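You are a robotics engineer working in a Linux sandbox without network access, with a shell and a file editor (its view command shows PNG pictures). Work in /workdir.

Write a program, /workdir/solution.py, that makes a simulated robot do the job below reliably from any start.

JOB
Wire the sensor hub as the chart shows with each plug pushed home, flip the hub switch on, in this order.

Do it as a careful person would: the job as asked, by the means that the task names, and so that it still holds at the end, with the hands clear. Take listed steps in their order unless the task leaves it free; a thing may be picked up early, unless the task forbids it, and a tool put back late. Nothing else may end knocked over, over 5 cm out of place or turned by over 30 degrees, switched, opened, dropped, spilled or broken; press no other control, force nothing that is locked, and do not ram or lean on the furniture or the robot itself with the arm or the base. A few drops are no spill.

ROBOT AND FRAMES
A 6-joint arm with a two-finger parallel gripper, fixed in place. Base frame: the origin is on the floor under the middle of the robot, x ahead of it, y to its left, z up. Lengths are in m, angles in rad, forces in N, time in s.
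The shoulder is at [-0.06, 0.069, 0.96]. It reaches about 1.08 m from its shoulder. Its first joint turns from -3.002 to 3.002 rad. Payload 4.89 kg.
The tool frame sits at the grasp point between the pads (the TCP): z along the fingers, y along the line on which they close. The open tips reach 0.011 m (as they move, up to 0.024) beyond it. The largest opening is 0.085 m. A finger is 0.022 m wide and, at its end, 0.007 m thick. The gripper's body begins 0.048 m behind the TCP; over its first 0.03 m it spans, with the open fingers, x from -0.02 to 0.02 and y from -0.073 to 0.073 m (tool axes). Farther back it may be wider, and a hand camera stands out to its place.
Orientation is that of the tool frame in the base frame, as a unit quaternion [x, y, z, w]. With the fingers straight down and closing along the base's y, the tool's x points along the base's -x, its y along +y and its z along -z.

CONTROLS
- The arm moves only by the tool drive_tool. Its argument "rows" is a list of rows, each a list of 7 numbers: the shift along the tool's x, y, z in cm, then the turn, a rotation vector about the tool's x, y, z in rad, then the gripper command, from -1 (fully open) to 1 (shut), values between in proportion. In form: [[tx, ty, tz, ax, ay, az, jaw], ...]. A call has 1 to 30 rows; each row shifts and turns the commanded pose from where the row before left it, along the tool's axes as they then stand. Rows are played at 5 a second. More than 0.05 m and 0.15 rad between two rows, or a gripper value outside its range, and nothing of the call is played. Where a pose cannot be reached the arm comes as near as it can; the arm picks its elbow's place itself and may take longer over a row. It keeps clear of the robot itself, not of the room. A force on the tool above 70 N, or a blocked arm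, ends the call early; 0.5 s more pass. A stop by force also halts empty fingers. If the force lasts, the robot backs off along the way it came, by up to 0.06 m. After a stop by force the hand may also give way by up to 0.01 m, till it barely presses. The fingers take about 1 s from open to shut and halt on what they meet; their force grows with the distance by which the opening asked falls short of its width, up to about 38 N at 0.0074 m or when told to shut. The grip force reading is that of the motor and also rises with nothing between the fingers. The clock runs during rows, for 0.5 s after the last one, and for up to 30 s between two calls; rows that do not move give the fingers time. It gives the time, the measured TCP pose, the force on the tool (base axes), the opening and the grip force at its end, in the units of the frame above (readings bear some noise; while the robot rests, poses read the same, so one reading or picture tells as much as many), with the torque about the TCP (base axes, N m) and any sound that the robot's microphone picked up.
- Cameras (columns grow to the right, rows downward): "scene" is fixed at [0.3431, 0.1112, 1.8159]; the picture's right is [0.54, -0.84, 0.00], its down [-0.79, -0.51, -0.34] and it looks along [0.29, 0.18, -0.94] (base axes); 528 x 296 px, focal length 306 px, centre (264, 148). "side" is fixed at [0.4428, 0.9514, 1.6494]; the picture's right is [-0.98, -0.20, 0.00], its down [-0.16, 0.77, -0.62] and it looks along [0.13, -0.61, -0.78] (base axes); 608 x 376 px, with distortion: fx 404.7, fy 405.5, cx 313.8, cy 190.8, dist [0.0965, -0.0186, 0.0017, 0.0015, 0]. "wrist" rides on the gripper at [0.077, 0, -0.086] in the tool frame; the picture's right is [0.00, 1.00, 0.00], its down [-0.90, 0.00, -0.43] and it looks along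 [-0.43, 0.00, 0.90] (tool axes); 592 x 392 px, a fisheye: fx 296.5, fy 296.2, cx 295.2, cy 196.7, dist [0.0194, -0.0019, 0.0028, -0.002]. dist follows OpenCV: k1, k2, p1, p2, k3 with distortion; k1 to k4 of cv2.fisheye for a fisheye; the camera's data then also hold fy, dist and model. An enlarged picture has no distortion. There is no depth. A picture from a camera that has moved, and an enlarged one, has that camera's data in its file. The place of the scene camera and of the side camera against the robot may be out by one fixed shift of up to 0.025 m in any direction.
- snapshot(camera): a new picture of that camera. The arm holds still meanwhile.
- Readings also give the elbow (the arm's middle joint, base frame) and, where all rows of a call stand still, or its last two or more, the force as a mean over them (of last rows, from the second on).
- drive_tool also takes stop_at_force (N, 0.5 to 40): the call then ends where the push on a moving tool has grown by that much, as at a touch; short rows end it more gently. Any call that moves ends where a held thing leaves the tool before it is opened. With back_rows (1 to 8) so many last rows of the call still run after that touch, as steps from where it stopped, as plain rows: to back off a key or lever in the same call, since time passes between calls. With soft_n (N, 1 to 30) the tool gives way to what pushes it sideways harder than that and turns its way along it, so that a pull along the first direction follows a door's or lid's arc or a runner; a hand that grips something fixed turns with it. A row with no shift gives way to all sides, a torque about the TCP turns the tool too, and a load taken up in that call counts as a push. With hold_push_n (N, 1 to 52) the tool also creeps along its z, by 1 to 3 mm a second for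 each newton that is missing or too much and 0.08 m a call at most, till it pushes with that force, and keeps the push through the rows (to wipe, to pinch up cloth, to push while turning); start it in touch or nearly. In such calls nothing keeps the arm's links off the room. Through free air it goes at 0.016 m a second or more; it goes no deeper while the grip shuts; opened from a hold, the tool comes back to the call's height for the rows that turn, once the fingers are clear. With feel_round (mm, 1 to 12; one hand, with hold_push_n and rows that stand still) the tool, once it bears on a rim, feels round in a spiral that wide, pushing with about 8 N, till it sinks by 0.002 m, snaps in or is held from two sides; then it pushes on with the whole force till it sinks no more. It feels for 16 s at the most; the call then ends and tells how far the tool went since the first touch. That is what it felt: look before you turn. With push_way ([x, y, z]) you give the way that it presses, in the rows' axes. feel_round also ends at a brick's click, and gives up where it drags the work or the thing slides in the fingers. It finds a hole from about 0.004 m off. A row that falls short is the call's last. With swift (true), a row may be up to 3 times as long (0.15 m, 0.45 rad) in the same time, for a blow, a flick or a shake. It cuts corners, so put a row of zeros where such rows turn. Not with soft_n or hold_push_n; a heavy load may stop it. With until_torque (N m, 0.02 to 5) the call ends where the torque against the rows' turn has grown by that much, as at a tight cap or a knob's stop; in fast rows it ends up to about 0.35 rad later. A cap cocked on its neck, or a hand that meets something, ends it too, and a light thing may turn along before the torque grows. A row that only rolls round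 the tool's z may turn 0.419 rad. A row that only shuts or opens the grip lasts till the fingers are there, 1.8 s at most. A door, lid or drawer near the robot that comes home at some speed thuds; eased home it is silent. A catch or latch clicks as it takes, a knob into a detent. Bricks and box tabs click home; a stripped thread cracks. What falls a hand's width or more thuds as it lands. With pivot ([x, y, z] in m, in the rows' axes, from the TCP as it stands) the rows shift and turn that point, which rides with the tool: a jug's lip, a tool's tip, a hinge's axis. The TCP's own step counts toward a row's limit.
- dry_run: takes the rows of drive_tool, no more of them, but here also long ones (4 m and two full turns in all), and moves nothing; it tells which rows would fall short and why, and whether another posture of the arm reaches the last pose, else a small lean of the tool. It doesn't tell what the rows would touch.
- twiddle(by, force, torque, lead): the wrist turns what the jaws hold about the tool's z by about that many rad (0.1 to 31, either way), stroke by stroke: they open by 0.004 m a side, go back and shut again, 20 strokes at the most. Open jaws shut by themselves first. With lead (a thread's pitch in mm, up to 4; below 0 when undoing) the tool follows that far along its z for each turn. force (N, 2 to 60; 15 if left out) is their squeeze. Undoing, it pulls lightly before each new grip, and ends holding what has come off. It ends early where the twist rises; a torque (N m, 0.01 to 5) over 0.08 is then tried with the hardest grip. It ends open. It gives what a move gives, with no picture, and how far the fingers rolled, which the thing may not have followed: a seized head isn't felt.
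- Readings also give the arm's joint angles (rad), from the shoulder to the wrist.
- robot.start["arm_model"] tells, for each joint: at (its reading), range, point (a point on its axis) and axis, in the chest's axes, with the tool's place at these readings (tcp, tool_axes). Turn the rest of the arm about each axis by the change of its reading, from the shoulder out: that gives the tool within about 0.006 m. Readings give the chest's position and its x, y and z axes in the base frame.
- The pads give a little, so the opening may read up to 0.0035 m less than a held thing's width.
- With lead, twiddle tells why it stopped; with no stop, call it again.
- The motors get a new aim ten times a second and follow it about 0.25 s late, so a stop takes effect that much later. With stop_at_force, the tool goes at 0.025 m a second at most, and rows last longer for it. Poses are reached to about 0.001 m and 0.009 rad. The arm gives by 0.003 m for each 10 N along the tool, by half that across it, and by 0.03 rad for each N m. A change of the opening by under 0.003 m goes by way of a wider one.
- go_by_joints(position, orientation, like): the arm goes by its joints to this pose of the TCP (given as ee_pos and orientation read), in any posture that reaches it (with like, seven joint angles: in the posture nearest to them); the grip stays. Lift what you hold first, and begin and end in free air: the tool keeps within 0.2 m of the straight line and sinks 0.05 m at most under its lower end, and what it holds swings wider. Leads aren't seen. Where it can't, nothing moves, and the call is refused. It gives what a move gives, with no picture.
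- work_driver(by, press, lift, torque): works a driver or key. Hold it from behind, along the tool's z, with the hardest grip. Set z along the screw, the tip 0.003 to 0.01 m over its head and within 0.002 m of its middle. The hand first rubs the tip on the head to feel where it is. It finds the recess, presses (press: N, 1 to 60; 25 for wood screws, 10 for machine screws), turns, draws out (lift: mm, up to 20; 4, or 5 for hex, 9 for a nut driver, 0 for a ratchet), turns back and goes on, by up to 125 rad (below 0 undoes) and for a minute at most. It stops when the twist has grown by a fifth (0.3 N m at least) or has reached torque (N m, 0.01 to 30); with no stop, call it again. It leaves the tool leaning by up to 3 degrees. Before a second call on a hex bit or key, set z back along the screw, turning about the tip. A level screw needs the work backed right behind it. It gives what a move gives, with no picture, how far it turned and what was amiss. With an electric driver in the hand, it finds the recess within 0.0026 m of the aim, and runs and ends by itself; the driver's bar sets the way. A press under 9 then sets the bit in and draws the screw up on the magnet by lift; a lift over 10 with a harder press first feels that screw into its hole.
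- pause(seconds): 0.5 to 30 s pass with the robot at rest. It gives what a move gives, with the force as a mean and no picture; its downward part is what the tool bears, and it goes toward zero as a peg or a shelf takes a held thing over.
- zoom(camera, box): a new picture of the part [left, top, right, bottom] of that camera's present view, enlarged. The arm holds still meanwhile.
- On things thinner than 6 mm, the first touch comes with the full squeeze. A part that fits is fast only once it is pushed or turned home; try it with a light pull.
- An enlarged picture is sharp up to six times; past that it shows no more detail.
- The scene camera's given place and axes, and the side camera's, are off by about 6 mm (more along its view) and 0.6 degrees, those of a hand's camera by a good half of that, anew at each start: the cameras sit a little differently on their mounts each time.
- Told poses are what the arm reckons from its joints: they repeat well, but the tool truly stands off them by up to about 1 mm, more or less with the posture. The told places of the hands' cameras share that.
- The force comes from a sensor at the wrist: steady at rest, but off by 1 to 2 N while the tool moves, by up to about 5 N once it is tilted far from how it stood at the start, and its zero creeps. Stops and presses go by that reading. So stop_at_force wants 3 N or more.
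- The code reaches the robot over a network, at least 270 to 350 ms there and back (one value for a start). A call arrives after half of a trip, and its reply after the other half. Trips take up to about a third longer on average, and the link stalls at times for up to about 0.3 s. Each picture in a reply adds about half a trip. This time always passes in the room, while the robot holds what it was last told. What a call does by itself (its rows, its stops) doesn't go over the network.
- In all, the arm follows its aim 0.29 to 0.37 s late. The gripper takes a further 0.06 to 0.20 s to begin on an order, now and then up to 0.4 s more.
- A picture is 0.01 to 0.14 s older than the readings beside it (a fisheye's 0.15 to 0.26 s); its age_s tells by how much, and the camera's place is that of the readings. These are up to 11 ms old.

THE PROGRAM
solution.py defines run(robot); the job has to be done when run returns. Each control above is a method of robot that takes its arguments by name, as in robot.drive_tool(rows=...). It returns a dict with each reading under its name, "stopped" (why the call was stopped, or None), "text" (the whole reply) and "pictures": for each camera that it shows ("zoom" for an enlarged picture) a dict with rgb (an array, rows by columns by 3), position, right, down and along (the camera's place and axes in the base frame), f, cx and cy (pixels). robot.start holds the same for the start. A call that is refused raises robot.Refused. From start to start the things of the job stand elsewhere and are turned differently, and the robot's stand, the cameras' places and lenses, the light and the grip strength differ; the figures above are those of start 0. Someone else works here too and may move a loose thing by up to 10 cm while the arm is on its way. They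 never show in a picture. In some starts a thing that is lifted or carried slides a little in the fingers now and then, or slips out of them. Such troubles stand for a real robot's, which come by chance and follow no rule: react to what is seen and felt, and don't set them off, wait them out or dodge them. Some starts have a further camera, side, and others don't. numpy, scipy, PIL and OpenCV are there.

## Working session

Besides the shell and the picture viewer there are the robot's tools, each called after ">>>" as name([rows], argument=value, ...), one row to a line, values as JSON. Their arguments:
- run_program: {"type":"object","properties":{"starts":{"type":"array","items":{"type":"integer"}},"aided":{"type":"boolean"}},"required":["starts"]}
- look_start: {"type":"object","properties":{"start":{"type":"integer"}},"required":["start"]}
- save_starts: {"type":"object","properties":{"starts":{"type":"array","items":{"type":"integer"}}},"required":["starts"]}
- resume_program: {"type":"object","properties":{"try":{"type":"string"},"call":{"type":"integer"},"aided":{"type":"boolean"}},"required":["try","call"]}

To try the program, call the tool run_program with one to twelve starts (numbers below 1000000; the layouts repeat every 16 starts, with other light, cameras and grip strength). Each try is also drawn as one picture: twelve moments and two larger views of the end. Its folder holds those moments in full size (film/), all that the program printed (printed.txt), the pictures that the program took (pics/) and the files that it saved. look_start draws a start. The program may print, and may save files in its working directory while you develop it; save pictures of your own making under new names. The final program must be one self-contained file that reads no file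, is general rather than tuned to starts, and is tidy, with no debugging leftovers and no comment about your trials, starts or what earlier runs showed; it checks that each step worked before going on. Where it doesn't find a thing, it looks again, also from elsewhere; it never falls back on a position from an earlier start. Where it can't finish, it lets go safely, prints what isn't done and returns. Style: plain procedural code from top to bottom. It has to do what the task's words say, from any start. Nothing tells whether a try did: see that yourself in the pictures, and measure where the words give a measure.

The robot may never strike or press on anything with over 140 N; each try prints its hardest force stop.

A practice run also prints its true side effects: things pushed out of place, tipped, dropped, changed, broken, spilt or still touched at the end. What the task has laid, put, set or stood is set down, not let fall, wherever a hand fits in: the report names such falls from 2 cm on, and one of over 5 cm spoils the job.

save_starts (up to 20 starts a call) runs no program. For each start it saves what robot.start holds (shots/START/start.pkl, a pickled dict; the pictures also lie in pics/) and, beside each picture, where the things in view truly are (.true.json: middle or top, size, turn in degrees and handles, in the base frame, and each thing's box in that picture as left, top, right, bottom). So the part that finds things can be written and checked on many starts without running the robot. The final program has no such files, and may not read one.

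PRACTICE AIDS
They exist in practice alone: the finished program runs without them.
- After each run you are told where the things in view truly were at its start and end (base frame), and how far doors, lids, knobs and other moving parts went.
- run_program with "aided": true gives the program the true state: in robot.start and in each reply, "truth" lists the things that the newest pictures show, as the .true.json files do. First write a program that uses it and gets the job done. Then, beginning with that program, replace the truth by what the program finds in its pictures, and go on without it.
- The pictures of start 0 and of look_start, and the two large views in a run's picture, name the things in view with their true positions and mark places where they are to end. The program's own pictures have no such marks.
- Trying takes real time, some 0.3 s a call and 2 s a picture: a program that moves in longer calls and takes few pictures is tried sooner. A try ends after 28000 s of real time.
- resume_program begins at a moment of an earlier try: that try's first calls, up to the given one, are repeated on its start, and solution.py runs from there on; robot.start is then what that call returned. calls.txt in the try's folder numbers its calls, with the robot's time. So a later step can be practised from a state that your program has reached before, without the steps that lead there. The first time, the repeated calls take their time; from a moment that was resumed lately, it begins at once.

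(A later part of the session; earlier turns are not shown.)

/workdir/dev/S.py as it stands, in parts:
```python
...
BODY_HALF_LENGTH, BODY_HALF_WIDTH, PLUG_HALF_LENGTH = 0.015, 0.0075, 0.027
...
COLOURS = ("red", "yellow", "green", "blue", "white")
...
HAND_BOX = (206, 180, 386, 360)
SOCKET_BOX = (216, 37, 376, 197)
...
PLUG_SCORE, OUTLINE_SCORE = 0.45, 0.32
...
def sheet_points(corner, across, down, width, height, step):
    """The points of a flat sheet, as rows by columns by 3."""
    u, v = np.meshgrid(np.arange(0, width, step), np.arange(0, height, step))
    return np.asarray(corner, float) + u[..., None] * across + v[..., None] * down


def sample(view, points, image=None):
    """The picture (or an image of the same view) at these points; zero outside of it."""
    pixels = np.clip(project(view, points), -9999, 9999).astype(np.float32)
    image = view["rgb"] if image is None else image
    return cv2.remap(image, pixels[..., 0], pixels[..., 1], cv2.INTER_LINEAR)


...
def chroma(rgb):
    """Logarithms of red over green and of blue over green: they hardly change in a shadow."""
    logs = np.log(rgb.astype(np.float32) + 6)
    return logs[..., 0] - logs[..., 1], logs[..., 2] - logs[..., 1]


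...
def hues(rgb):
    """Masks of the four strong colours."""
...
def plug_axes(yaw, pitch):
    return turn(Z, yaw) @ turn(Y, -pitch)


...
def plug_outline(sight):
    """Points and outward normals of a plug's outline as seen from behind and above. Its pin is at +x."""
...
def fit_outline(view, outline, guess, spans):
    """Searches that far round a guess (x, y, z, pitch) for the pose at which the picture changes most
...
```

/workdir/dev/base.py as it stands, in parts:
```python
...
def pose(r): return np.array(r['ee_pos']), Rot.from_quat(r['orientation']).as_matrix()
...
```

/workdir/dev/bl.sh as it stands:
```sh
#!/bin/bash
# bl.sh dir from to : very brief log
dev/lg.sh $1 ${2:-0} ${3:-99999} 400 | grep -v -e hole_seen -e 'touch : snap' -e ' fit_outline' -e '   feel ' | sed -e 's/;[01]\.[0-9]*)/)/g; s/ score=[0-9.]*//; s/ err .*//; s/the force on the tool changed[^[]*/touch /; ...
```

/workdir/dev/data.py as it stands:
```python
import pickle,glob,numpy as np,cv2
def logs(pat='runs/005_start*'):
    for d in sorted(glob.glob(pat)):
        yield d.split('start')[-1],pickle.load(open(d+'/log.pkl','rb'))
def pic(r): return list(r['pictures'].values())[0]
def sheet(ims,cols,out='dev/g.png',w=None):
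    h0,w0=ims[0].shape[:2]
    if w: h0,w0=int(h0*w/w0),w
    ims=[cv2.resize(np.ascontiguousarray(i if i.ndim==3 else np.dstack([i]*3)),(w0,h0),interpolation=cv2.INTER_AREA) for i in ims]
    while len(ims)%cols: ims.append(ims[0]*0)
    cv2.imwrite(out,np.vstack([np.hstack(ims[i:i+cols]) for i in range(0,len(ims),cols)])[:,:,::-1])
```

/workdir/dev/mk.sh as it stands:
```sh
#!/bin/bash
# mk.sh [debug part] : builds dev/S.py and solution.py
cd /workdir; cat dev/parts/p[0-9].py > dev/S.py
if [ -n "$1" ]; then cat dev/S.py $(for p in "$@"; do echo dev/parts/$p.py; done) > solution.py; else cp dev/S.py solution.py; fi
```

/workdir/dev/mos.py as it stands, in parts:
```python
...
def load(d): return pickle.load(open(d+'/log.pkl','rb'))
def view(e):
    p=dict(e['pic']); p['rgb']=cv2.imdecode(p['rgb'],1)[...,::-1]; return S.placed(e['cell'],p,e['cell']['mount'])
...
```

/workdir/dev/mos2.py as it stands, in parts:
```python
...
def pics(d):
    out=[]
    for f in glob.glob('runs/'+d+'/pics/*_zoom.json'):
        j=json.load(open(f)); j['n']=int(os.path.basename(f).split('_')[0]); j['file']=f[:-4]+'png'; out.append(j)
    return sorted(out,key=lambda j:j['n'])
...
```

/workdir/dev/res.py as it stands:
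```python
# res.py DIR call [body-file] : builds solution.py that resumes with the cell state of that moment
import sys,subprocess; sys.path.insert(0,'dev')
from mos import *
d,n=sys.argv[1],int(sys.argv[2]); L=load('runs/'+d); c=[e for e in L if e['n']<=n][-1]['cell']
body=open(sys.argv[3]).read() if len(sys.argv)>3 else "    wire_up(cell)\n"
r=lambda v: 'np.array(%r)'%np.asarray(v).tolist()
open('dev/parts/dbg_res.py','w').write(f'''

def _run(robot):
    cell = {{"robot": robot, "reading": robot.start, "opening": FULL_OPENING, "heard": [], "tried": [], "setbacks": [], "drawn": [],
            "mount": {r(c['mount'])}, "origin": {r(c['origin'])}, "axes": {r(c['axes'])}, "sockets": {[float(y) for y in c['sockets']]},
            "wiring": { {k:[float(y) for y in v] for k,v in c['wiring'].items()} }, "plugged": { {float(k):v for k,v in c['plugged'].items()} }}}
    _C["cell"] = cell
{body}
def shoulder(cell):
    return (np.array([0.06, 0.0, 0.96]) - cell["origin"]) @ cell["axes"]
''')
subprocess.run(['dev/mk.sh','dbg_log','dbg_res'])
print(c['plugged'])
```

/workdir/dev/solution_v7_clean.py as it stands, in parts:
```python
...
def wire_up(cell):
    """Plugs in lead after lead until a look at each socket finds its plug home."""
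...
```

```bash
cd /workdir && cat dev/parts/dbg_log.py && cat dev/lg.sh && cat dev/mos.py dev/pic.py && dev/mk.sh dbg_log && wc -l solution.py
```

```text
import pickle as _pk, time as _time, traceback as _tb
_LOG = []; _F = open("log.txt", "w"); _C = {}
def _fmt(v):
    if isinstance(v, dict): return "{" + " ".join(f"{k}={_fmt(x)}" for k, x in v.items() if k not in ("bench", "axes", "position", "grip", "widths", "opening")) + "}"
    if isinstance(v, np.ndarray): return "[" + " ".join(f"{x*1000:.1f}" if abs(x) < 1 and not (v.size == 4 and i == 3) else f"{x:.1f}" for i, x in enumerate(v.ravel()[:10])) + "]"
    if isinstance(v, (list, tuple)): return "(" + " ".join(_fmt(x) for x in v) + ")"
    if isinstance(v, (float, np.floating)): return f"{v:.3f}" if abs(v) < 1 else f"{v:.1f}"
    return str(v)
def _say(*a):
    _F.write(f"{_C.get('t',0):6.1f} c{_C.get('n',0):<4d}" + " ".join(x if isinstance(x, str) else _fmt(x) for x in a) + "\n"); _F.flush()
class _Proxy:
    def __init__(s, r): s.r = r; s.start = r.start; s.Refused = r.Refused
    def __getattr__(s, name):
        def call(**k):
            out = getattr(s.r, name)(**k); _C["n"] = _C.get("n", 0) + 1; _C["t"] = out.get("t", _C.get("t", 0))
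            if name == "zoom":
                p = dict(out["pictures"]["zoom"]); p["rgb"] = cv2.imencode(".jpg", p["rgb"][..., ::-1], [1, 97, cv2.IMWRITE_JPEG_SAMPLING_FACTOR, cv2.IMWRITE_JPEG_SAMPLING_FACTOR_444])[1]
                c = _C.get("cell"); _C["truth"] = out.get("truth")
                _LOG.append(dict(n=_C["n"], box=tuple(k["box"]), pic=p, truth=out.get("truth"), cell={x: (dict(c[x]) if x == "plugged" else c[x]) for x in c if x in ("origin", "axes", "mount", "plugged", "sockets", "wiring")}, pose=tool_pose(c)))
            else:
                if _C["cell"]["opening"] == SHUT: _C["w"] = out["width"] * 1000
                elif _C["cell"]["opening"] == FULL_OPENING: _C["w"] = None
                h = [l for l in out["text"].splitlines() if "heard" in l]
                if out["stopped"] or h or len(k) > 1:
                    c = dict(_C["cell"]); c["reading"] = out
                    _say("     ", ",".join(x for x in k if x != "rows"), "|", str(out["stopped"])[:90], *h, tool_pose(c)[0], "F", " ".join(f"{x:.0f}" for x in out["contact_force"]), "w", f"{out['width']*1000:.1f}")
            return out
        return call
def _true(colour, near):
    c = _C["cell"]; t = [(np.array(x["centre"]) - c["origin"]) @ c["axes"] for x in _C.get("truth") or [] if x["name"] == colour + " plug"]
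    return min(t, key=lambda p: np.linalg.norm(p - near[:3])) - near[:3] if t else None
def _wrap(name, show):
    f = globals()[name]
    def g(*a, **k):
        if a and isinstance(a[0], dict) and "robot" in a[0]: _C["cell"] = a[0]
        out = f(*a, **k); s = show(a, out)
        if s is not None: _say(name, *s)
        return out
    globals()[name] = g
_wrap("find_row", lambda a, o: [])
_wrap("measure_sockets", lambda a, o: [o[0]])
_wrap("read_chart", lambda a, o: [])
_wrap("survey", lambda a, o: [f"{p['colour'][0]}({p['middle'][0]*1000:.0f},{p['middle'][1]*1000:.0f},{p['yaw']:.0f};{p['score']:.2f})" for p in sorted(o, key=lambda p: p["colour"])])
_wrap("next_plug", lambda a, o: [o[0]["colour"], o[0]["middle"][:2], o[1], o[2]])
_wrap("draw_back", lambda a, o: [a[1][0]["colour"], a[2], a[3]])
_wrap("hole_seen", lambda a, o: [o - [0, a[1], .04]])
_wrap("close_look", lambda a, o: [o, "err", o and _true(o["colour"], o["middle"])])
_wrap("take", lambda a, o: [o, a[1], "tilt", round(float(np.degrees(np.arccos(min(1, -a[1]["axes"][2, 2]))))), "w", a[0]["reading"]["width"] * 1000 if o else _C.get("w")])
_wrap("lay_out", lambda a, o: [tool_pose(a[0])[0]])
_wrap("fit_outline", lambda a, o: None if len(a[1][0]) == 48 else [o, "rel", o[0] - np.array(a[2]), "err", min((e for e in (_true(c, o[0]) for c in COLOURS) if e is not None), key=np.linalg.norm, default=None)])
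_wrap("seated_track", lambda a, o: [a[1], len(o[1]), o[1] and o[1][-1][0][:2]])
_wrap("haul_in", lambda a, o: [tool_pose(a[0])[0], a[3]])
_wrap("pull_through", lambda a, o: None if o else [o])
_wrap("nudge_aside", lambda a, o: [])
_wrap("let_go", lambda a, o: None)
_wrap("line_up", lambda a, o: None if o else [o])
_wrap("knob_seen", lambda a, o: [o])
_wrap("plug_in", lambda a, o: [a[1], o])
_run = run
def run(robot):
    try: _run(_Proxy(robot))
    except Exception: _say(_tb.format_exc()); print(_tb.format_exc()[-600:])
    c = _C["cell"]; print("plugged", len(c["plugged"]), "setbacks", c["setbacks"], "t", _C.get("t"))
    _pk.dump(_LOG, open("log.pkl", "wb"))
_rise = rise
def rise(cell):
    n = _C.get("n", 0); _rise(cell)
    if _C.get("n", 0) - n > 2: _say("HOOKED", _C["n"] - n, tool_pose(cell)[0])
#!/bin/bash
# lg.sh dir from to : brief log
awk -v a=${2:-0} -v b=${3:-99999} '$1>=a && $1<=b' $1/log.txt | grep -v 'stop_at_force | None \[' | sed -e 's/the force on the tool changed by.*commanded pos[a-z ]*/touch /' -e 's/stopped in row/row/' -e 's/colour=//; s/middle=//; s/\.000//g' -e 's/hold_push_n,feel_round,push_way/feel/' | cut -c1-${4:-200}
import sys; sys.path.insert(0,'dev')
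from data import *
import S
def load(d): return pickle.load(open(d+'/log.pkl','rb'))
def view(e):
    p=dict(e['pic']); p['rgb']=cv2.imdecode(p['rgb'],1)[...,::-1]; return S.placed(e['cell'],p,e['cell']['mount'])
def mosaic(es,step=0.002):
    pts=S.sheet_points([0.03,0.50,0.0075],-S.Y,-S.X,1.05,0.36,step)
    out=np.zeros(pts.shape,np.uint8); best=np.full(pts.shape[:2],9.)
    for e in es:
        v=view(e); im=S.sample(v,pts,cv2.GaussianBlur(v['rgb'],(0,0),step/0.002*0.7))
        d=np.linalg.norm(pts[...,:2]-v['position'][:2],axis=-1)+9*(im.max(-1)==0)
        out[d<best]=im[d<best]; best=np.minimum(best,d)
    return out
def surveys(L,d):
    last=[int(l.split()[1][1:]) for l in open(d+'/log.txt') if ' survey ' in l or l.rstrip().endswith('survey')]
    ends={'last':set(last),'all':{n-k for n in last for k in (0,2,4)}}
    out=[];cur=[]
    for e in L+[None]:
        if e and e['box']==tuple(S.SURVEY_BOX) and e['n'] in ends.get('all',()): cur.append(e)
        if e and e['n'] in ends['last'] and cur: out.append(cur); cur=[]
    return out
if __name__=='__main__':
    ims=[]
    for a in sys.argv[1:]:
        d,*r=a.split(':'); su=surveys(load('runs/'+d),'runs/'+d)
        if r: lo,hi=map(int,r); su=[s for s in su if lo<=s[-1]['n']<=hi]
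        for es in su:
            m=mosaic(es); cv2.putText(m,d[-3:]+' c%d'%es[-1]['n'],(3,173),0,0.5,(200,0,200),2); ims.append(m)
    sheet(ims,3 if len(ims)<19 else 4)
# pic.py DIR:call[:x,y] ... : the zoom pictures at or before these calls, with a mark
import sys; sys.path.insert(0,'dev')
from mos import *
ims=[]
for a in sys.argv[1:]:
    d,n,*r=a.split(':'); e=[e for e in load('runs/'+d) if e['n']<=int(n)][-1]; v=view(e); im=v['rgb'].copy()
    if r:
        p=np.array([*map(float,r[0].split(',')),7.5])/1000; c=S.project(v,p).astype(int); cv2.circle(im,tuple(c),4,(255,0,255),-1)
        k=int(.085*v['f']/np.linalg.norm(p-v['position'])); im=cv2.getRectSubPix(im,(2*k,2*k),tuple(map(float,c)))
    im=cv2.resize(im,(int(330*im.shape[1]/im.shape[0]),330),interpolation=cv2.INTER_AREA); cv2.putText(im,d[-2:]+' c%d'%e['n'],(3,20),0,0.6,(255,0,255),2); ims.append(im)
sheet(ims,4)
1482 solution.py
```

>>> run_program(starts=[144,150,154])

```text
start 144: the program ran to its end; ended at 1054 s after 408 calls; force stops 0; side effects: none; picture: runs/025_start144/film.png
truly, at the start (base frame, m): green lead middle [0.673, 0.043, 0.743]; green plug middle [0.712, 0.175, 0.747], turned 64.0 degrees; green plug middle [0.748, 0.159, 0.747], turned 67.0 degrees; yellow lead middle [0.568, 0.032, 0.743]; yellow plug middle [0.582, 0.17, 0.747], turned 68.0 degrees; yellow plug middle [0.62, 0.16, 0.747], turned 77.0 degrees; blue lead middle [0.686, 0.695, 0.743]; blue plug middle [0.614, 0.578, 0.747], turned 67.0 degrees; blue plug middle [0.651, 0.562, 0.747], turned 74.0 degrees; red lead middle [0.736, 0.61, 0.743]; red plug middle [0.707, 0.475, 0.747], turned 93.0 degrees; red plug middle [0.747, 0.472, 0.747], turned 85.0 degrees; white lead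 middle [0.627, 0.32, 0.743]; white plug middle [0.589, 0.452, 0.747], turned 97.0 degrees; white plug middle [0.628, 0.457, 0.747], turned 99.0 degrees; hub switch middle [0.84, 0.285, 0.823], turned to 0.0 degrees (shut 0.0, open 90.0)
truly, at the end (base frame, m): green lead middle [0.664, 0.45, 0.758]; green plug middle [0.775, 0.599, 0.78], turned 45.0 degrees; green plug middle [0.775, 0.31, 0.78], turned 11.0 degrees; yellow lead middle [0.641, 0.466, 0.76]; yellow plug middle [0.775, 0.52, 0.78], turned 169.0 degrees; yellow plug middle [0.775, 0.43, 0.78], turned -132.0 degrees; blue lead middle [0.65, 0.293, 0.761]; blue plug middle [0.775, 0.18, 0.78], turned 52.0 degrees; blue plug middle [0.775, 0.39, 0.78], turned -29.0 degrees; red lead middle [0.646, 0.19, 0.761]; red plug middle [0.775, 0.1, 0.78], turned 10.0 degrees; red plug middle [0.775, 0.27, 0.78], turned -18.0 degrees; white lead middle [0.675, 0.186, 0.764]; white plug middle [0.775, 0.35, 0.78], turned 28.0 degrees; white plug middle [0.775, 0.02, 0.78], turned 161.0 degrees; hub switch middle [0.84, 0.285, 0.823], turned to 90.0 degrees (shut 0.0, open 90.0)
truly, parts that move: hub switch turns from 0 (shut) to 90 (open) degrees: 0 at the start, 0 to 90 on the way, 90 at the end
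The hub is wired as the chart shows and switched on.
plugged 10 setbacks ['red', 'yellow'] t 1053.6

start 150: the program ran to its end; ended at 1397 s after 534 calls; force stops 0; side effects: none; picture: runs/025_start150/film.png
truly, at the start (base frame, m): green lead middle [0.738, 0.132, 0.744]; green plug middle [0.742, 0.272, 0.748], turned -108.0 degrees; green plug middle [0.78, 0.26, 0.747], turned 70.0 degrees; yellow lead middle [0.681, -0.031, 0.743]; yellow plug middle [0.637, 0.1, 0.747], turned 93.0 degrees; yellow plug middle [0.676, 0.107, 0.747], turned 102.0 degrees; blue lead middle [0.638, 0.652, 0.743]; blue plug middle [0.671, 0.519, 0.747], turned 113.0 degrees; blue plug middle [0.708, 0.534, 0.747], turned 120.0 degrees; red lead middle [0.764, 0.531, 0.743]; red plug middle [0.724, 0.399, 0.747], turned 88.0 degrees; red plug middle [0.763, 0.393, 0.747], turned 80.0 degrees; white lead middle [0.691, 0.284, 0.743]; white plug middle [0.624, 0.404, 0.747], turned 110.0 degrees; white plug middle [0.661, 0.419, 0.747], turned 115.0 degrees; hub switch middle [0.89, 0.235, 0.823], turned to 0.0 degrees (shut 0.0, open 90.0)
truly, at the end (base frame, m): green lead middle [0.714, 0.39, 0.759]; green plug middle [0.825, 0.549, 0.78], turned 42.0 degrees; green plug middle [0.825, 0.259, 0.78], turned 41.0 degrees; yellow lead middle [0.691, 0.421, 0.76]; yellow plug middle [0.825, 0.47, 0.78], turned -147.0 degrees; yellow plug middle [0.825, 0.38, 0.78], turned -160.0 degrees; blue lead middle [0.7, 0.233, 0.76]; blue plug middle [0.825, 0.13, 0.78], turned -14.0 degrees; blue plug middle [0.825, 0.339, 0.78], turned 74.0 degrees; red lead middle [0.696, 0.134, 0.761]; red plug middle [0.825, 0.05, 0.78], turned -16.0 degrees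; red plug middle [0.825, 0.22, 0.78], turned -12.0 degrees; white lead middle [0.724, 0.136, 0.762]; white plug middle [0.825, 0.3, 0.78], turned 3.0 degrees; white plug middle [0.825, -0.03, 0.78], turned 38.0 degrees; hub switch middle [0.89, 0.234, 0.823], turned to 90.0 degrees (shut 0.0, open 90.0)
truly, parts that move: hub switch turns from 0 (shut) to 90 (open) degrees: 0 at the start, 0 to 90 on the way, 90 at the end
The hub is wired as the chart shows and switched on.
plugged 10 setbacks ['green', 'red', 'yellow', 'yellow', 'red', 'red', 'red', 'red'] t 1396.6

start 154: the program ran to its end; ended at 1248 s after 490 calls; force stops 0; side effects: none; picture: runs/025_start154/film.png
truly, at the start (base frame, m): green lead middle [0.705, 0.018, 0.743]; green plug middle [0.648, 0.133, 0.747], turned 136.0 degrees; green plug middle [0.681, 0.155, 0.747], turned 117.0 degrees; yellow lead middle [0.568, -0.184, 0.743]; yellow plug middle [0.536, -0.05, 0.747], turned 88.0 degrees; yellow plug middle [0.576, -0.047, 0.747], turned 97.0 degrees; blue lead middle [0.562, 0.552, 0.743]; blue plug middle [0.554, 0.414, 0.747], turned -37.0 degrees; blue plug middle [0.594, 0.418, 0.748], turned -85.0 degrees; red lead middle [0.618, 0.372, 0.743]; red plug middle [0.66, 0.241, 0.747], turned 131.0 degrees; red plug middle [0.695, 0.258, 0.747], turned 115.0 degrees; white lead middle [0.542, 0.091, 0.743]; white plug middle [0.55, 0.229, 0.747], turned 77.0 degrees; white plug middle [0.589, 0.221, 0.747], turned 80.0 degrees; hub switch middle [0.79, 0.135, 0.823], turned to 0.0 degrees (shut 0.0, open 90.0)
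truly, at the end (base frame, m): green lead middle [0.62, 0.284, 0.767]; green plug middle [0.725, 0.449, 0.78], turned 85.0 degrees; green plug middle [0.724, 0.159, 0.78], turned 89.0 degrees; yellow lead middle [0.603, 0.317, 0.756]; yellow plug middle [0.725, 0.37, 0.78], turned 165.0 degrees; yellow plug middle [0.725, 0.28, 0.78], turned 84.0 degrees; blue lead middle [0.636, 0.147, 0.78]; blue plug middle [0.725, 0.24, 0.78], turned 90.0 degrees; blue plug middle [0.724, 0.031, 0.78], turned -93.0 degrees; red lead middle [0.597, 0.03, 0.759]; red plug middle [0.725, -0.05, 0.78], turned -43.0 degrees; red plug middle [0.725, 0.12, 0.779], turned 178.0 degrees; white lead middle [0.625, 0.033, 0.762]; white plug middle [0.725, 0.199, 0.78], turned 93.0 degrees; white plug middle [0.725, -0.129, 0.78], turned -28.0 degrees; hub switch middle [0.79, 0.135, 0.823], turned to 90.0 degrees (shut 0.0, open 90.0)
truly, parts that move: hub switch turns from 0 (shut) to 90 (open) degrees: 0 at the start, 0 to 90 on the way, 90 at the end
The hub is wired as the chart shows and switched on.
plugged 10 setbacks ['red', 'red', 'yellow', 'blue'] t 1247.7
```

```bash
cd /workdir && wc -l solution.py && ls runs/024_start144 runs/025_start144 && wc -l runs/024_start144/calls.txt && sed -n 1,8p runs/024_start144/calls.txt | cut -c1-200 && grep -n -i -e snap -e heard runs/024_start144/calls.txt | cut -c1-160 | head -30
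```

```text
1482 solution.py
runs/024_start144:
calls.txt
film
film.png
pics
printed.txt
solution.py

runs/025_start144:
calls.txt
film
film.png
log.pkl
log.txt
pics
printed.txt
solution.py
1028 runs/024_start144/calls.txt
1 3.0 s drive_tool
2 3.4 s zoom
3 7.2 s drive_tool
4 7.5 s zoom
5 10.4 s drive_tool
6 10.8 s zoom
7 13.7 s drive_tool
8 14.0 s zoom
```

```bash
cd /workdir && cat dev/mos2.py; dev/bl.sh runs/025_start150 0 9999 0 | grep -v -e '^ *[0-9.]* c[0-9]* *None' | tail -70
```

```text
# mos2.py DIR:knobx,knoby:lo:hi[:every] : survey mosaics from a clean run's pics
import sys,glob,json,os; sys.path.insert(0,'dev')
from data import *
import S
def pics(d):
    out=[]
    for f in glob.glob('runs/'+d+'/pics/*_zoom.json'):
        j=json.load(open(f)); j['n']=int(os.path.basename(f).split('_')[0]); j['file']=f[:-4]+'png'; out.append(j)
    return sorted(out,key=lambda j:j['n'])
def cellof(k): return {'origin':np.array([k[0]-.05,k[1],.74]),'axes':np.eye(3)}
def view(j,c): return S.placed(c,{**j,'rgb':cv2.imread(j['file'])[...,::-1]})
def mosaic(js,c,step=0.002):
    pts=S.sheet_points([0.03,0.50,0.0075],-S.Y,-S.X,1.05,0.36,step)
    out=np.zeros(pts.shape,np.uint8); best=np.full(pts.shape[:2],9.)
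    for j in js:
        v=view(j,c); im=S.sample(v,pts,cv2.GaussianBlur(v['rgb'],(0,0),0.7))
        d=np.linalg.norm(pts[...,:2]-v['position'][:2],axis=-1)+9*(im.max(-1)==0)
        out[d<best]=im[d<best]; best=np.minimum(best,d)
    return out
def groups(P):
    G=[];cur=[]
    for j in P:
        su=abs(j['f']-317.9)<15 and j['cy']>380 and abs(j['position'][2]-1.12)<.012
        if su and (not cur or j['n']-cur[-1]['n']<=2): cur.append(j); continue
        if len(cur)>=3: G.append(cur)
        cur=[j] if su else []
    return G
if __name__=='__main__':
    ims=[]
    for a in sys.argv[1:]:
        d,k,lo,hi,*ev=a.split(':'); c=cellof([float(x) for x in k.split(',')]); G=groups(pics(d)); print(d,len(G),'surveys',[g[-1]['n'] for g in G])
        for g in [g for g in G if int(lo)<=g[-1]['n']<=int(hi)][::int(ev[0]) if ev else 1]:
            m=mosaic(g,c); cv2.putText(m,d[-3:]+' c%d'%g[-1]['n'],(3,173),0,0.5,(200,0,200),2); ims.append(m)
    sheet(ims,3)
 374 c146 close_look {green [-48 43 7] yaw=-52 pitch=0}
 385 c150 take True {yaw=-52 point=[-50 45 7] cost=0.112 R l15 way=1} tilt 15 w 14.8
 406 c158 plug_in green True
 421 c165 next_plug white [-144 24] -0.268 0
 429 c169 close_look {white [-144 25 8] yaw=89 pitch=3}
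 441 c173 take True {yaw=89 point=[-144 22 8] cost=0.081 R l15 way=1} tilt 18 w 14.8
 477 c182 plug_in white True
 492 c189 next_plug white [-175 5] 0.063 110
 500 c193 close_look {white [-174 6 9] yaw=85 pitch=0.701}
 512 c197 take True {yaw=85 point=[-174 3 9] cost=0.042 R l15 way=1} tilt 16 w 14.8
 537 c205 plug_in white True
 552 c212 next_plug red [-113 162] -0.188 0
 560 c216 close_look {red [-113 164 9] yaw=-95 pitch=2}
 572 c220 take True {yaw=-95 point=[-113 167 8] cost=0.040 R l15 way=1} tilt 17 w 14.8
 605 c226 row 12: touch [-94 -187 31] F 0 0 2 w 14.8
 612 c230 plug_in red False
 628 c237 next_plug yellow [-161 -277] 0.233 0
 637 c241 close_look {yellow [-160 -277 13] yaw=87 pitch=18}
 649 c245 take True {yaw=-86 point=[-143 -308 2] cost=4 - way=0 goal=[-83 -311 2]} tilt 0 w 3.2
 679 c257 next_plug yellow [-165 -274] 0.233 0
 688 c261 close_look {yellow [-166 -273 10] yaw=87 pitch=5}
 700 c265 take True {yaw=87 point=[-166 -276 10] cost=0.040 R l15 way=1} tilt 21 w 14.8
 745 c274 plug_in yellow True
 761 c281 next_plug yellow [-151 -161] 0.143 -110
 768 c285 close_look {yellow [-152 -158 11] yaw=-85 pitch=-0.857}
 779 c289 take True {yaw=-85 point=[-151 -166 11] cost=5 - l15 way=1} tilt 14 w 14.8
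 786 c291 row 7: touch [-104 -149 29] F 0 0 2 w 14.8
 793 c295 lay_out [-105 -149 69]
 811 c302 next_plug yellow [-112 -133] 0.143 -110
 819 c306 close_look {yellow [-111 -133 7] yaw=-70 pitch=-0}
 830 c310 take True {yaw=-70 point=[-112 -130 7] cost=0.112 R l15 way=1} tilt 15 w 15.2
 860 c318 plug_in yellow True
 875 c325 next_plug red [-45 -140] -0.188 0
 882 c329 close_look {red [-44 -141 7] yaw=-32 pitch=-0}
 892 c333 take True {yaw=-32 point=[-46 -140 7] cost=0.112 R l15 way=1} tilt 15 w 15.2
 915 c338 row 13: touch [-94 -187 30] F 0 -0 1 w 14.8
 922 c342 plug_in red False
 937 c349 next_plug red [-76 -177] -0.188 0
 945 c353 close_look {red [-75 -178 7] yaw=-51 pitch=-0}
 956 c357 take True {yaw=-51 point=[-77 -175 7] cost=0.112 R l15 way=1} tilt 15 w 15.2
 978 c362 row 13: touch [-95 -187 30] F 1 -1 2 w 14.8
 986 c366 plug_in red False
1002 c373 next_plug red [-19 3] -0.188 0
1009 c377 close_look {red [-22 3 9] yaw=-33 pitch=-6}
1020 c381 take True {yaw=8 point=[-138 46 2] cost=7 - way=0} tilt 0 w 2.8
1032 c386 lay_out [-187 45 67]
1048 c393 next_plug blue [-185 303] -0.107 0
1055 c397 close_look {blue [-186 304 7] yaw=-67 pitch=0.241}
1066 c401 take True {yaw=-67 point=[-187 307 7] cost=0.111 R l15 way=1} tilt 15 w 14.8
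1108 c410 plug_in blue True
1122 c417 next_plug blue [-121 265] 0.103 110
1129 c421 close_look {blue [-122 266 12] yaw=70 pitch=-8}
1140 c425 take True {yaw=70 point=[-122 266 12] cost=4 R l15 way=1} tilt 6 w 14.8
1159 c430 row 5: touch [-30 102 59] F -2 -0 0 w 14.8
1171 c434 plug_in blue True
1185 c441 next_plug red [-83 -157] -0.188 0
1192 c445 close_look {red [-82 -157 7] yaw=-44 pitch=-0}
1202 c449 take True {yaw=-44 point=[-87 -153 7] cost=0.194 R l15 way=1} tilt 15 w 14.8
1230 c457 plug_in red True
1244 c464 next_plug red [-88 99] -0.017 110
1251 c468 close_look {red [-86 100 11] yaw=41 pitch=-12}
1262 c472 take True {yaw=59 point=[-181 -11 2] cost=7 - way=0} tilt 0 w 3.2
1276 c477 lay_out [-236 -106 67]
1292 c484 next_plug red [-153 13] -0.017 110
1300 c488 close_look {red [-152 14 9] yaw=54 pitch=-3}
1310 c492 take True {yaw=54 point=[-155 9 9] cost=0.543 R l15 way=1} tilt 12 w 15.2
1333 c500 plug_in red True
1368 c523 knob_seen ([50 -2 78] 45.0)
1385 c528 until_torque | row 28: the torque grew by the amount asked; the commanded pose is now the meas heard: click [50 -2 105] F -1 -0 1 w 9.2
1394 c533 knob_seen ([50 -2 78] -45.0)
```

```bash
cd /workdir && dev/lg.sh runs/025_start150 570 615 260; echo; dev/lg.sh runs/025_start150 890 990 260; echo;  dev/lg.sh runs/025_start150 1200 1232 260
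```

```text
 572.5 c220 take True {yaw=-95.5 point=[-113.0 167.2 8.9] cost=0.040 ready=True lean=15.0 way=1} tilt 17 w 14.8
 596.9 c224 fit_outline ([-55.3 -187.9 38.8 -0.8] 0.568) rel [-0.3 -0.4 -1.2 -0.8] err None
 605.6 c226       stop_at_force | row 12: the force on the tool changed by as much as was asked; the commanded po [-94.6 -187.3 31.5] F 0 0 2 w 14.8
 612.8 c230 plug_in red False

 892.8 c333 take True {yaw=-32.3 point=[-46.9 -140.0 7.5] cost=0.112 ready=True lean=15.0 way=1} tilt 15 w 15.2
 906.5 c336 fit_outline ([-55.8 -187.7 39.4 0.8] 0.572) rel [-0.8 -0.2 -0.6 0.8] err None
 915.3 c338       stop_at_force | row 13: the force on the tool changed by as much as was asked; the commanded po [-94.9 -187.6 30.4] F 0 -0 1 w 14.8
 922.2 c342 plug_in red False
 926.5 c343       stop_at_force | None heard: thud [-98.7 -187.5 140.4] F 0 -0 1 w 24.0
 937.1 c349 survey b(-185,304,-68;0.89) b(-132,297,-68;0.89) r(-76,-177,-52;0.86) r(-19,-3,-40;0.84)
 937.1 c349 next_plug red [-76.0 -177.5] -0.188 0
 945.5 c353 close_look {red [-75.4 -178.1 7.5] yaw=-51.4 pitch=-0 score=0.838} err None
 956.3 c357 take True {yaw=-51.4 point=[-77.2 -175.8 7.5] cost=0.112 ready=True lean=15.0 way=1} tilt 15 w 15.2
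 970.2 c360 fit_outline ([-55.8 -188.7 39.6 1.0] 0.574) rel [-0.8 -1.2 -0.4 1.0] err None
 978.7 c362       stop_at_force | row 13: the force on the tool changed by as much as was asked; the commanded po [-95.0 -187.1 30.3] F 1 -1 2 w 14.8
 986.7 c366 plug_in red False

1202.7 c449 take True {yaw=-44.9 point=[-87.1 -153.6 7.5] cost=0.194 ready=True lean=15.0 way=1} tilt 15 w 14.8
1216.8 c452 fit_outline ([-56.3 -187.9 39.4 0.8] 0.572) rel [-1.3 -0.4 -0.6 0.8] err None
1216.8 c452 hole_seen [0.0 0.0 0.1]
1224.9 c454       stop_at_force | row 8: touch : snap [-25.1 -187.3 60.0] F -1 -0 2 w 15.2
1230.7 c457 plug_in red True
```

```bash
cd /workdir && for s in 144 154; do echo == $s; dev/bl.sh runs/025_start$s 0 9999 0 | grep -e False -e lay_out -e HOOK -e nudge -e draw_back -e pop; done
```

```text
== 144
 76 c33 draw_back yellow -0.190 -0.160
 125 c51 draw_back white -0.181 -0.140
 169 c69 draw_back blue -0.170 0.050
 215 c87 draw_back blue -0.170 0.050
 384 c152 nudge_aside
 606 c232 lay_out [-230 -12 67]
 891 c339 nudge_aside
== 154
 75 c33 draw_back yellow -0.184 -0.110
 121 c51 draw_back white -0.171 -0.060
 166 c69 draw_back blue -0.170 0.040
 548 c210 lay_out [-164 63 67]
 614 c240 lay_out [-210 45 67]
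1078 c423 nudge_aside
```

```bash
cd /workdir && python3 dev/pic.py 025_start150:224 025_start150:336 025_start150:360 025_start150:452 && cat > dev/t30.py <<'E'
import sys; sys.path.insert(0,'dev')
from mos import *
from S import *
L=load('runs/025_start150')
for e in L:
    if e['box']!=tuple(HAND_BOX): continue
    v=view(e); y=min(e['cell']['sockets'],key=lambda s:abs(s-e['pose'][0][1]))
    guess=np.array([-0.055,y,0.04,0]); pose,score=fit_outline(v,plug_outline(guess[:3]-v['position']),guess,[0.012,0.002,0.009,25])
    top=sheet_points([-0.009,-0.004,BODY_HALF_WIDTH],X,Y,0.018,0.008,0.001)
    rgb=sample(v,pose[:3]+top@plug_axes(0,pose[3]).T); m=hues(rgb); r,b=chroma(rgb)
    print(e['n'],round(y,3),round(score,2),np.median(rgb.reshape(-1,3),0),np.median(r).round(2),np.median(b).round(2),{k:round(x.mean(),2) for k,x in m.items()})
E
python3 dev/t30.py
```

```text
106 0.313 0.58 [13. 30. 20.] -0.69 -0.36 {'red': np.float64(0.0), 'yellow': np.float64(0.0), 'green': np.float64(0.81), 'blue': np.float64(0.0)}
129 0.023 0.57 [11. 25. 17.] -0.66 -0.36 {'red': np.float64(0.0), 'yellow': np.float64(0.0), 'green': np.float64(0.44), 'blue': np.float64(0.0)}
153 0.023 0.56 [14. 31. 22.] -0.64 -0.33 {'red': np.float64(0.0), 'yellow': np.float64(0.0), 'green': np.float64(0.82), 'blue': np.float64(0.0)}
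177 -0.268 0.52 [35. 43. 45.] -0.19 0.02 {'red': np.float64(0.0), 'yellow': np.float64(0.0), 'green': np.float64(0.0), 'blue': np.float64(0.0)}
200 0.063 0.5 [40. 49. 49.] -0.18 -0.02 {'red': np.float64(0.0), 'yellow': np.float64(0.0), 'green': np.float64(0.0), 'blue': np.float64(0.0)}
224 -0.188 0.57 [29. 18. 15.] 0.41 -0.1 {'red': np.float64(0.42), 'yellow': np.float64(0.0), 'green': np.float64(0.0), 'blue': np.float64(0.0)}
269 0.233 0.61 [48. 41. 13.] 0.12 -0.97 {'red': np.float64(0.0), 'yellow': np.float64(1.0), 'green': np.float64(0.0), 'blue': np.float64(0.0)}
313 0.143 0.58 [45. 44. 19.] 0.02 -0.71 {'red': np.float64(0.0), 'yellow': np.float64(1.0), 'green': np.float64(0.0), 'blue': np.float64(0.0)}
336 -0.188 0.57 [25.5 15.  13.5] 0.46 -0.11 {'red': np.float64(0.37), 'yellow': np.float64(0.0), 'green': np.float64(0.0), 'blue': np.float64(0.0)}
360 -0.188 0.57 [24. 13. 11.] 0.5 -0.11 {'red': np.float64(0.35), 'yellow': np.float64(0.0), 'green': np.float64(0.0), 'blue': np.float64(0.0)}
405 -0.107 0.55 [13. 23. 38.] -0.45 0.46 {'red': np.float64(0.0), 'yellow': np.float64(0.0), 'green': np.float64(0.0), 'blue': np.float64(1.0)}
428 0.103 0.53 [15. 28. 48.] -0.48 0.47 {'red': np.float64(0.0), 'yellow': np.float64(0.0), 'green': np.float64(0.0), 'blue': np.float64(1.0)}
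452 -0.188 0.57 [29.5 15.  14. ] 0.52 -0.11 {'red': np.float64(0.53), 'yellow': np.float64(0.0), 'green': np.float64(0.0), 'blue': np.float64(0.0)}
495 -0.017 0.58 [32.5 18.  17. ] 0.55 -0.05 {'red': np.float64(0.68), 'yellow': np.float64(0.0), 'green': np.float64(0.0), 'blue': np.float64(0.0)}
```

View /workdir/dev/g.png

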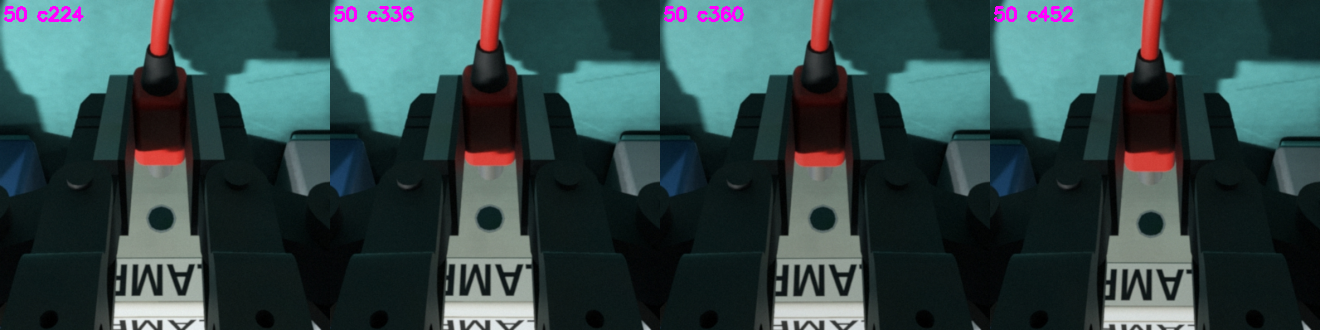

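```bash
cd /workdir && cat > dev/t31.py <<'E'
import sys; sys.path.insert(0,'dev')
from mos2 import *
import collections
for d in ('024_start144','024_start150','024_start154','024_start145'):
    P=pics(d); c=collections.Counter((round(j['f']),round(j['cy'])) for j in P); print(d,c.most_common())
E
python3 dev/t31.py; ls -d runs/*/log.pkl | wc -l; nproc; ls -d runs/*/log.pkl | cut -d/ -f2 | cut -d_ -f1 | uniq -c
```

```text
024_start144 [((318, 404), 150), ((588, 498), 86), ((968, 591), 13), ((851, 52), 10), ((417, 385), 6), ((331, 388), 1), ((376, 394), 1)]
024_start150 [((318, 404), 112), ((588, 498), 50), ((851, 52), 15), ((968, 591), 15), ((417, 385), 6), ((331, 388), 1), ((376, 394), 1)]
024_start154 [((318, 404), 127), ((588, 498), 68), ((968, 591), 27), ((851, 52), 12), ((417, 385), 6), ((331, 388), 1), ((376, 394), 1)]
024_start145 [((318, 404), 53), ((588, 498), 25), ((968, 591), 12), ((851, 52), 10), ((417, 385), 6), ((331, 388), 1), ((376, 394), 1)]
100
2
      1 002
      1 003
     12 005
      6 006
      2 007
      4 009
      4 010
     12 011
      1 012
      1 013
     12 014
      1 015
      1 016
     12 017
      1 018
     12 019
      1 020
      1 021
     12 022
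      3 025
```

```bash
cd /workdir && cat > dev/t32.py <<'E'
import sys,glob,re; sys.path.insert(0,'dev')
from mos import *
from S import *
from multiprocessing import Pool
def one(d):
    out=[]
    try: L=load(d)
    except Exception: return out
    lines=open(d+'/log.txt').read().splitlines()
    cols=[(int(l.split()[1][1:]),l.split()[3]) for l in lines if len(l.split())>4 and l.split()[2]=='plug_in']
    prev={}
    for e in L:
        if 'sockets' not in e['cell']: continue
        if e['box']==tuple(HAND_BOX):
            col=next((c for n,c in cols if n>=e['n']),None); kind='hand'
            v=view(e); y=min(e['cell']['sockets'],key=lambda s:abs(s-e['pose'][0][1]))
            guess=np.array([-0.055,y,0.04,0]); spans=[0.012,0.002,0.009,25]
        elif e['box']==tuple(SOCKET_BOX) and 'wiring' in e['cell']:
            v=view(e); y=min(e['cell']['sockets'],key=lambda s:abs(s-v['position'][1]))
            if v['position'][0]>-0.05: continue
            col=next(c for c,w in e['cell']['wiring'].items() if min(abs(np.array(w)-y))<.002); kind='sock'
            guess=np.array([-0.02,y,0.04,0]); spans=[0.008,0.003,0,0]
        else: continue
        pose,score=fit_outline(v,plug_outline(guess[:3]-v['position']),guess,spans)
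        top=sheet_points([-0.013,-0.004,BODY_HALF_WIDTH],X,Y,0.026,0.008,0.001)
        out.append((d,e['n'],kind,col,score,sample(v,pose[:3]+top@plug_axes(0,pose[3]).T)))
    return out
D=sorted(glob.glob('runs/01[4-9]*/log.pkl')+glob.glob('runs/02*/log.pkl')); D=[os.path.dirname(x) for x in D]
with Pool(2) as p: R=sum(p.map(one,D),[])
pickle.dump(R,open('dev/tops.pkl','wb')); print(len(R))
E
sed -i 's/^import sys,glob,re;/import sys,glob,re,os;/' dev/t32.py; time python3 dev/t32.py
```

```text
1039
real	8m56.205s
user	15m32.124s
sys	1m59.247s
```

```bash
cd /workdir && python3 dev/mos2.py 024_start144:0.84,0.285:330:1100:3; awk '$4=="zoom"{z=z+1} NR%40==0{print $1,$2,z}' runs/024_start144/calls.txt | tr '\n' ';'; ls runs/024_start144/pics | tail -3
```

```text
024_start144 36 surveys [198, 220, 272, 320, 344, 365, 391, 416, 441, 467, 485, 504, 527, 550, 568, 587, 633, 654, 672, 691, 709, 731, 749, 768, 786, 825, 843, 864, 882, 921, 939, 958, 978, 996, 1015, 1035]
40 94.5 15;80 199.2 24;120 310.8 33;160 405.6 43;200 515.6 52;240 628.6 63;280 718.7 74;320 815.9 84;360 939.4 92;400 1046.5 102;440 1130.5 113;480 1218.7 123;520 1304.0 133;560 1392.6 143;600 1483.8 153;640 1567.0 163;680 1651.1 173;720 1736.9 184;760 1822.1 195;800 1907.8 206;840 1989.0 218;880 2075.4 228;920 2160.9 238;960 2247.9 248;1000 2332.3 262;996_zoom.png
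998_zoom.json
998_zoom.png
```

View /workdir/dev/g.png

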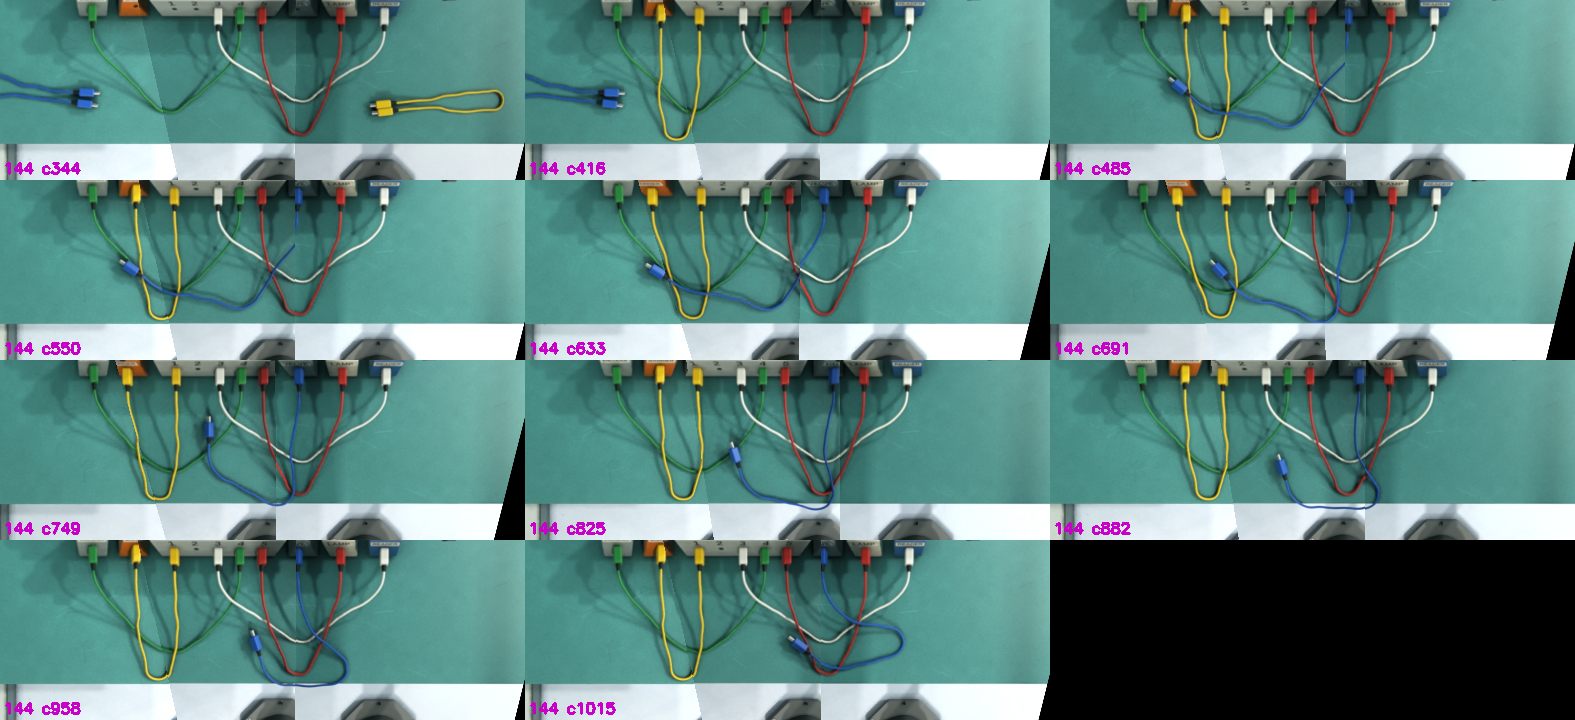

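```bash
cd /workdir && sed -n 815,880p runs/024_start144/calls.txt | awk '{printf "%s:%s:%s ", $1,$2,substr($4,1,1)}'; echo; python3 - <<'E'
import sys; sys.path.insert(0,'dev')
from mos import *
L=load('runs/025_start144'); c=L[-1]['cell']; print(c['wiring'], c['plugged'], L[-1]['n'])
E
cat > dev/body1.py <<'E'
    cell["plugged"] = {y: c for c, w in cell["wiring"].items() for y in w if not (c == "blue" and y > 0)}
    globals()["MOST_ATTEMPTS"] = 4
    try: wire_up(cell)
    except Trouble: pass
E
python3 dev/res.py 025_start144 400 dev/body1.py
```

```text
815:1937.3:z 816:1941.0:d 817:1941.5:z 818:1945.3:d 819:1945.6:z 820:1948.3:d 821:1948.6:z 822:1951.8:d 823:1955.2:d 824:1956.8:d 825:1958.2:d 826:1959.5:d 827:1962.1:d 828:1963.5:d 829:1967.8:d 830:1971.2:d 831:1971.5:z 832:1975.1:d 833:1975.5:z 834:1978.9:d 835:1979.3:z 836:1982.6:d 837:1982.9:z 838:1985.6:d 839:1985.9:z 840:1989.0:d 841:1992.4:d 842:1994.2:d 843:1995.5:d 844:1999.6:d 845:2001.8:d 846:2003.6:d 847:2006.2:d 848:2007.5:d 849:2011.9:d 850:2014.8:d 851:2015.2:z 852:2018.8:d 853:2019.1:z 854:2022.5:d 855:2022.8:z 856:2026.6:d 857:2027.0:z 858:2029.6:d 859:2029.9:z 860:2033.2:d 861:2036.5:d 862:2038.0:d 863:2039.4:d 864:2040.8:d 865:2043.3:d 866:2044.7:d 867:2049.1:d 868:2052.2:d 869:2052.6:z 870:2056.2:d 871:2056.5:z 872:2059.9:d 873:2060.2:z 874:2063.6:d 875:2063.9:z 876:2066.6:d 877:2066.9:z 878:2070.0:d 879:2073.4:d 880:2075.4:d 
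{'green': [np.float64(0.022705577820421034), np.float64(0.3124998018194157)], 'yellow': [np.float64(0.1425387986154256), np.float64(0.23270887302737342)], 'blue': [np.float64(-0.10734244212988173), np.float64(0.10274746889749235)], 'red': [np.float64(-0.1874154166031304), np.float64(-0.01723217144470302)], 'white': [np.float64(-0.26733029720577633), np.float64(0.06281138165097941)]} {np.float64(-0.26733029720577633): 'white', np.float64(-0.1874154166031304): 'red', np.float64(-0.10734244212988173): 'blue', np.float64(-0.01723217144470302): 'red', np.float64(0.022705577820421034): 'green', np.float64(0.06281138165097941): 'white', np.float64(0.10274746889749235): 'blue', np.float64(0.1425387986154256): 'yellow', np.float64(0.23270887302737342): 'yellow', np.float64(0.3124998018194157): 'green'} 407
{np.float64(-0.26733029720577633): 'white', np.float64(-0.1874154166031304): 'red', np.float64(-0.10734244212988173): 'blue', np.float64(-0.01723217144470302): 'red', np.float64(0.022705577820421034): 'green', np.float64(0.06281138165097941): 'white', np.float64(0.10274746889749235): 'blue', np.float64(0.1425387986154256): 'yellow', np.float64(0.23270887302737342): 'yellow', np.float64(0.3124998018194157): 'green'}
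```

```bash
cd /workdir && cat > dev/t33.py <<'E'
import sys,pickle; sys.path.insert(0,'dev')
from S import *
import matplotlib; matplotlib.use('Agg')
E
python3 -c "import matplotlib" 2>&1; cat > dev/t33.py <<'E'
import sys,pickle; sys.path.insert(0,'dev')
from S import *
R=pickle.load(open('dev/tops.pkl','rb'))
for kind in ('hand','sock'):
  for col in COLOURS:
    A=[r for r in R if r[2]==kind and r[3]==col and r[4]>OUTLINE_SCORE]
    M=np.array([r[5].reshape(-1,3).mean(0) for r in A]); L=np.log(M+1); red,blue=L[:,0]-L[:,1],L[:,2]-L[:,1]
    print(kind,col,len(A),'max',np.percentile(M.max(1),[0,5,50,100]).round(),'red',np.percentile(red,[0,2,50,98,100]).round(2),'blue',np.percentile(blue,[0,2,50,98,100]).round(2))
print([(r[0][5:],r[1],r[2],r[3],round(r[4],2)) for r in R if r[4]<0.4])
E
python3 dev/t33.py
```

```text
Traceback (most recent call last):
  File "<string>", line 1, in <module>
    import matplotlib
ModuleNotFoundError: No module named 'matplotlib'
hand red 103 max [ 69.  81. 120. 191.] red [0.77 0.89 1.06 1.19 1.26] blue [-0.21 -0.2  -0.11 -0.01  0.02]
hand yellow 108 max [ 73. 102. 154. 239.] red [0.01 0.03 0.13 0.23 0.23] blue [-1.74 -1.64 -1.22 -0.79 -0.73]
hand green 101 max [ 60.  69. 100. 160.] red [-1.2  -1.15 -1.03 -0.89 -0.85] blue [-0.77 -0.76 -0.66 -0.52 -0.48]
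hand blue 104 max [ 57.  76. 131. 196.] red [-0.85 -0.84 -0.69 -0.55 -0.41] blue [0.32 0.48 0.58 0.69 0.72]
hand white 102 max [ 92. 106. 144. 227.] red [-0.11 -0.09 -0.03  0.01  0.03] blue [-0.06 -0.05 -0.02  0.02  0.04]
sock red 102 max [141. 190. 237. 255.] red [1.   1.06 1.25 1.37 1.45] blue [-0.22 -0.2  -0.13 -0.02 -0.01]
sock yellow 101 max [202. 218. 249. 255.] red [-0.01 -0.    0.08  0.19  0.2 ] blue [-1.87 -1.85 -1.28 -1.   -0.76]
sock green 108 max [106. 137. 172. 218.] red [-1.27 -1.23 -1.11 -1.03 -1.  ] blue [-0.83 -0.83 -0.75 -0.64 -0.64]
sock blue 102 max [170. 188. 221. 255.] red [-0.98 -0.89 -0.79 -0.7  -0.61] blue [0.41 0.51 0.63 0.72 0.75]
sock white 104 max [212. 221. 250. 255.] red [-0.05 -0.04 -0.    0.05  0.07] blue [-0.05 -0.04 -0.01  0.01  0.01]
[('019_start123', 402, 'sock', 'white', np.float32(0.4)), ('019_start123', 423, 'sock', 'white', np.float32(0.4)), ('019_start123', 440, 'sock', 'yellow', np.float32(0.16)), ('019_start123', 442, 'sock', 'yellow', np.float32(0.16)), ('019_start123', 444, 'sock', 'yellow', np.float32(0.16)), ('019_start123', 446, 'sock', 'yellow', np.float32(0.16))]
```

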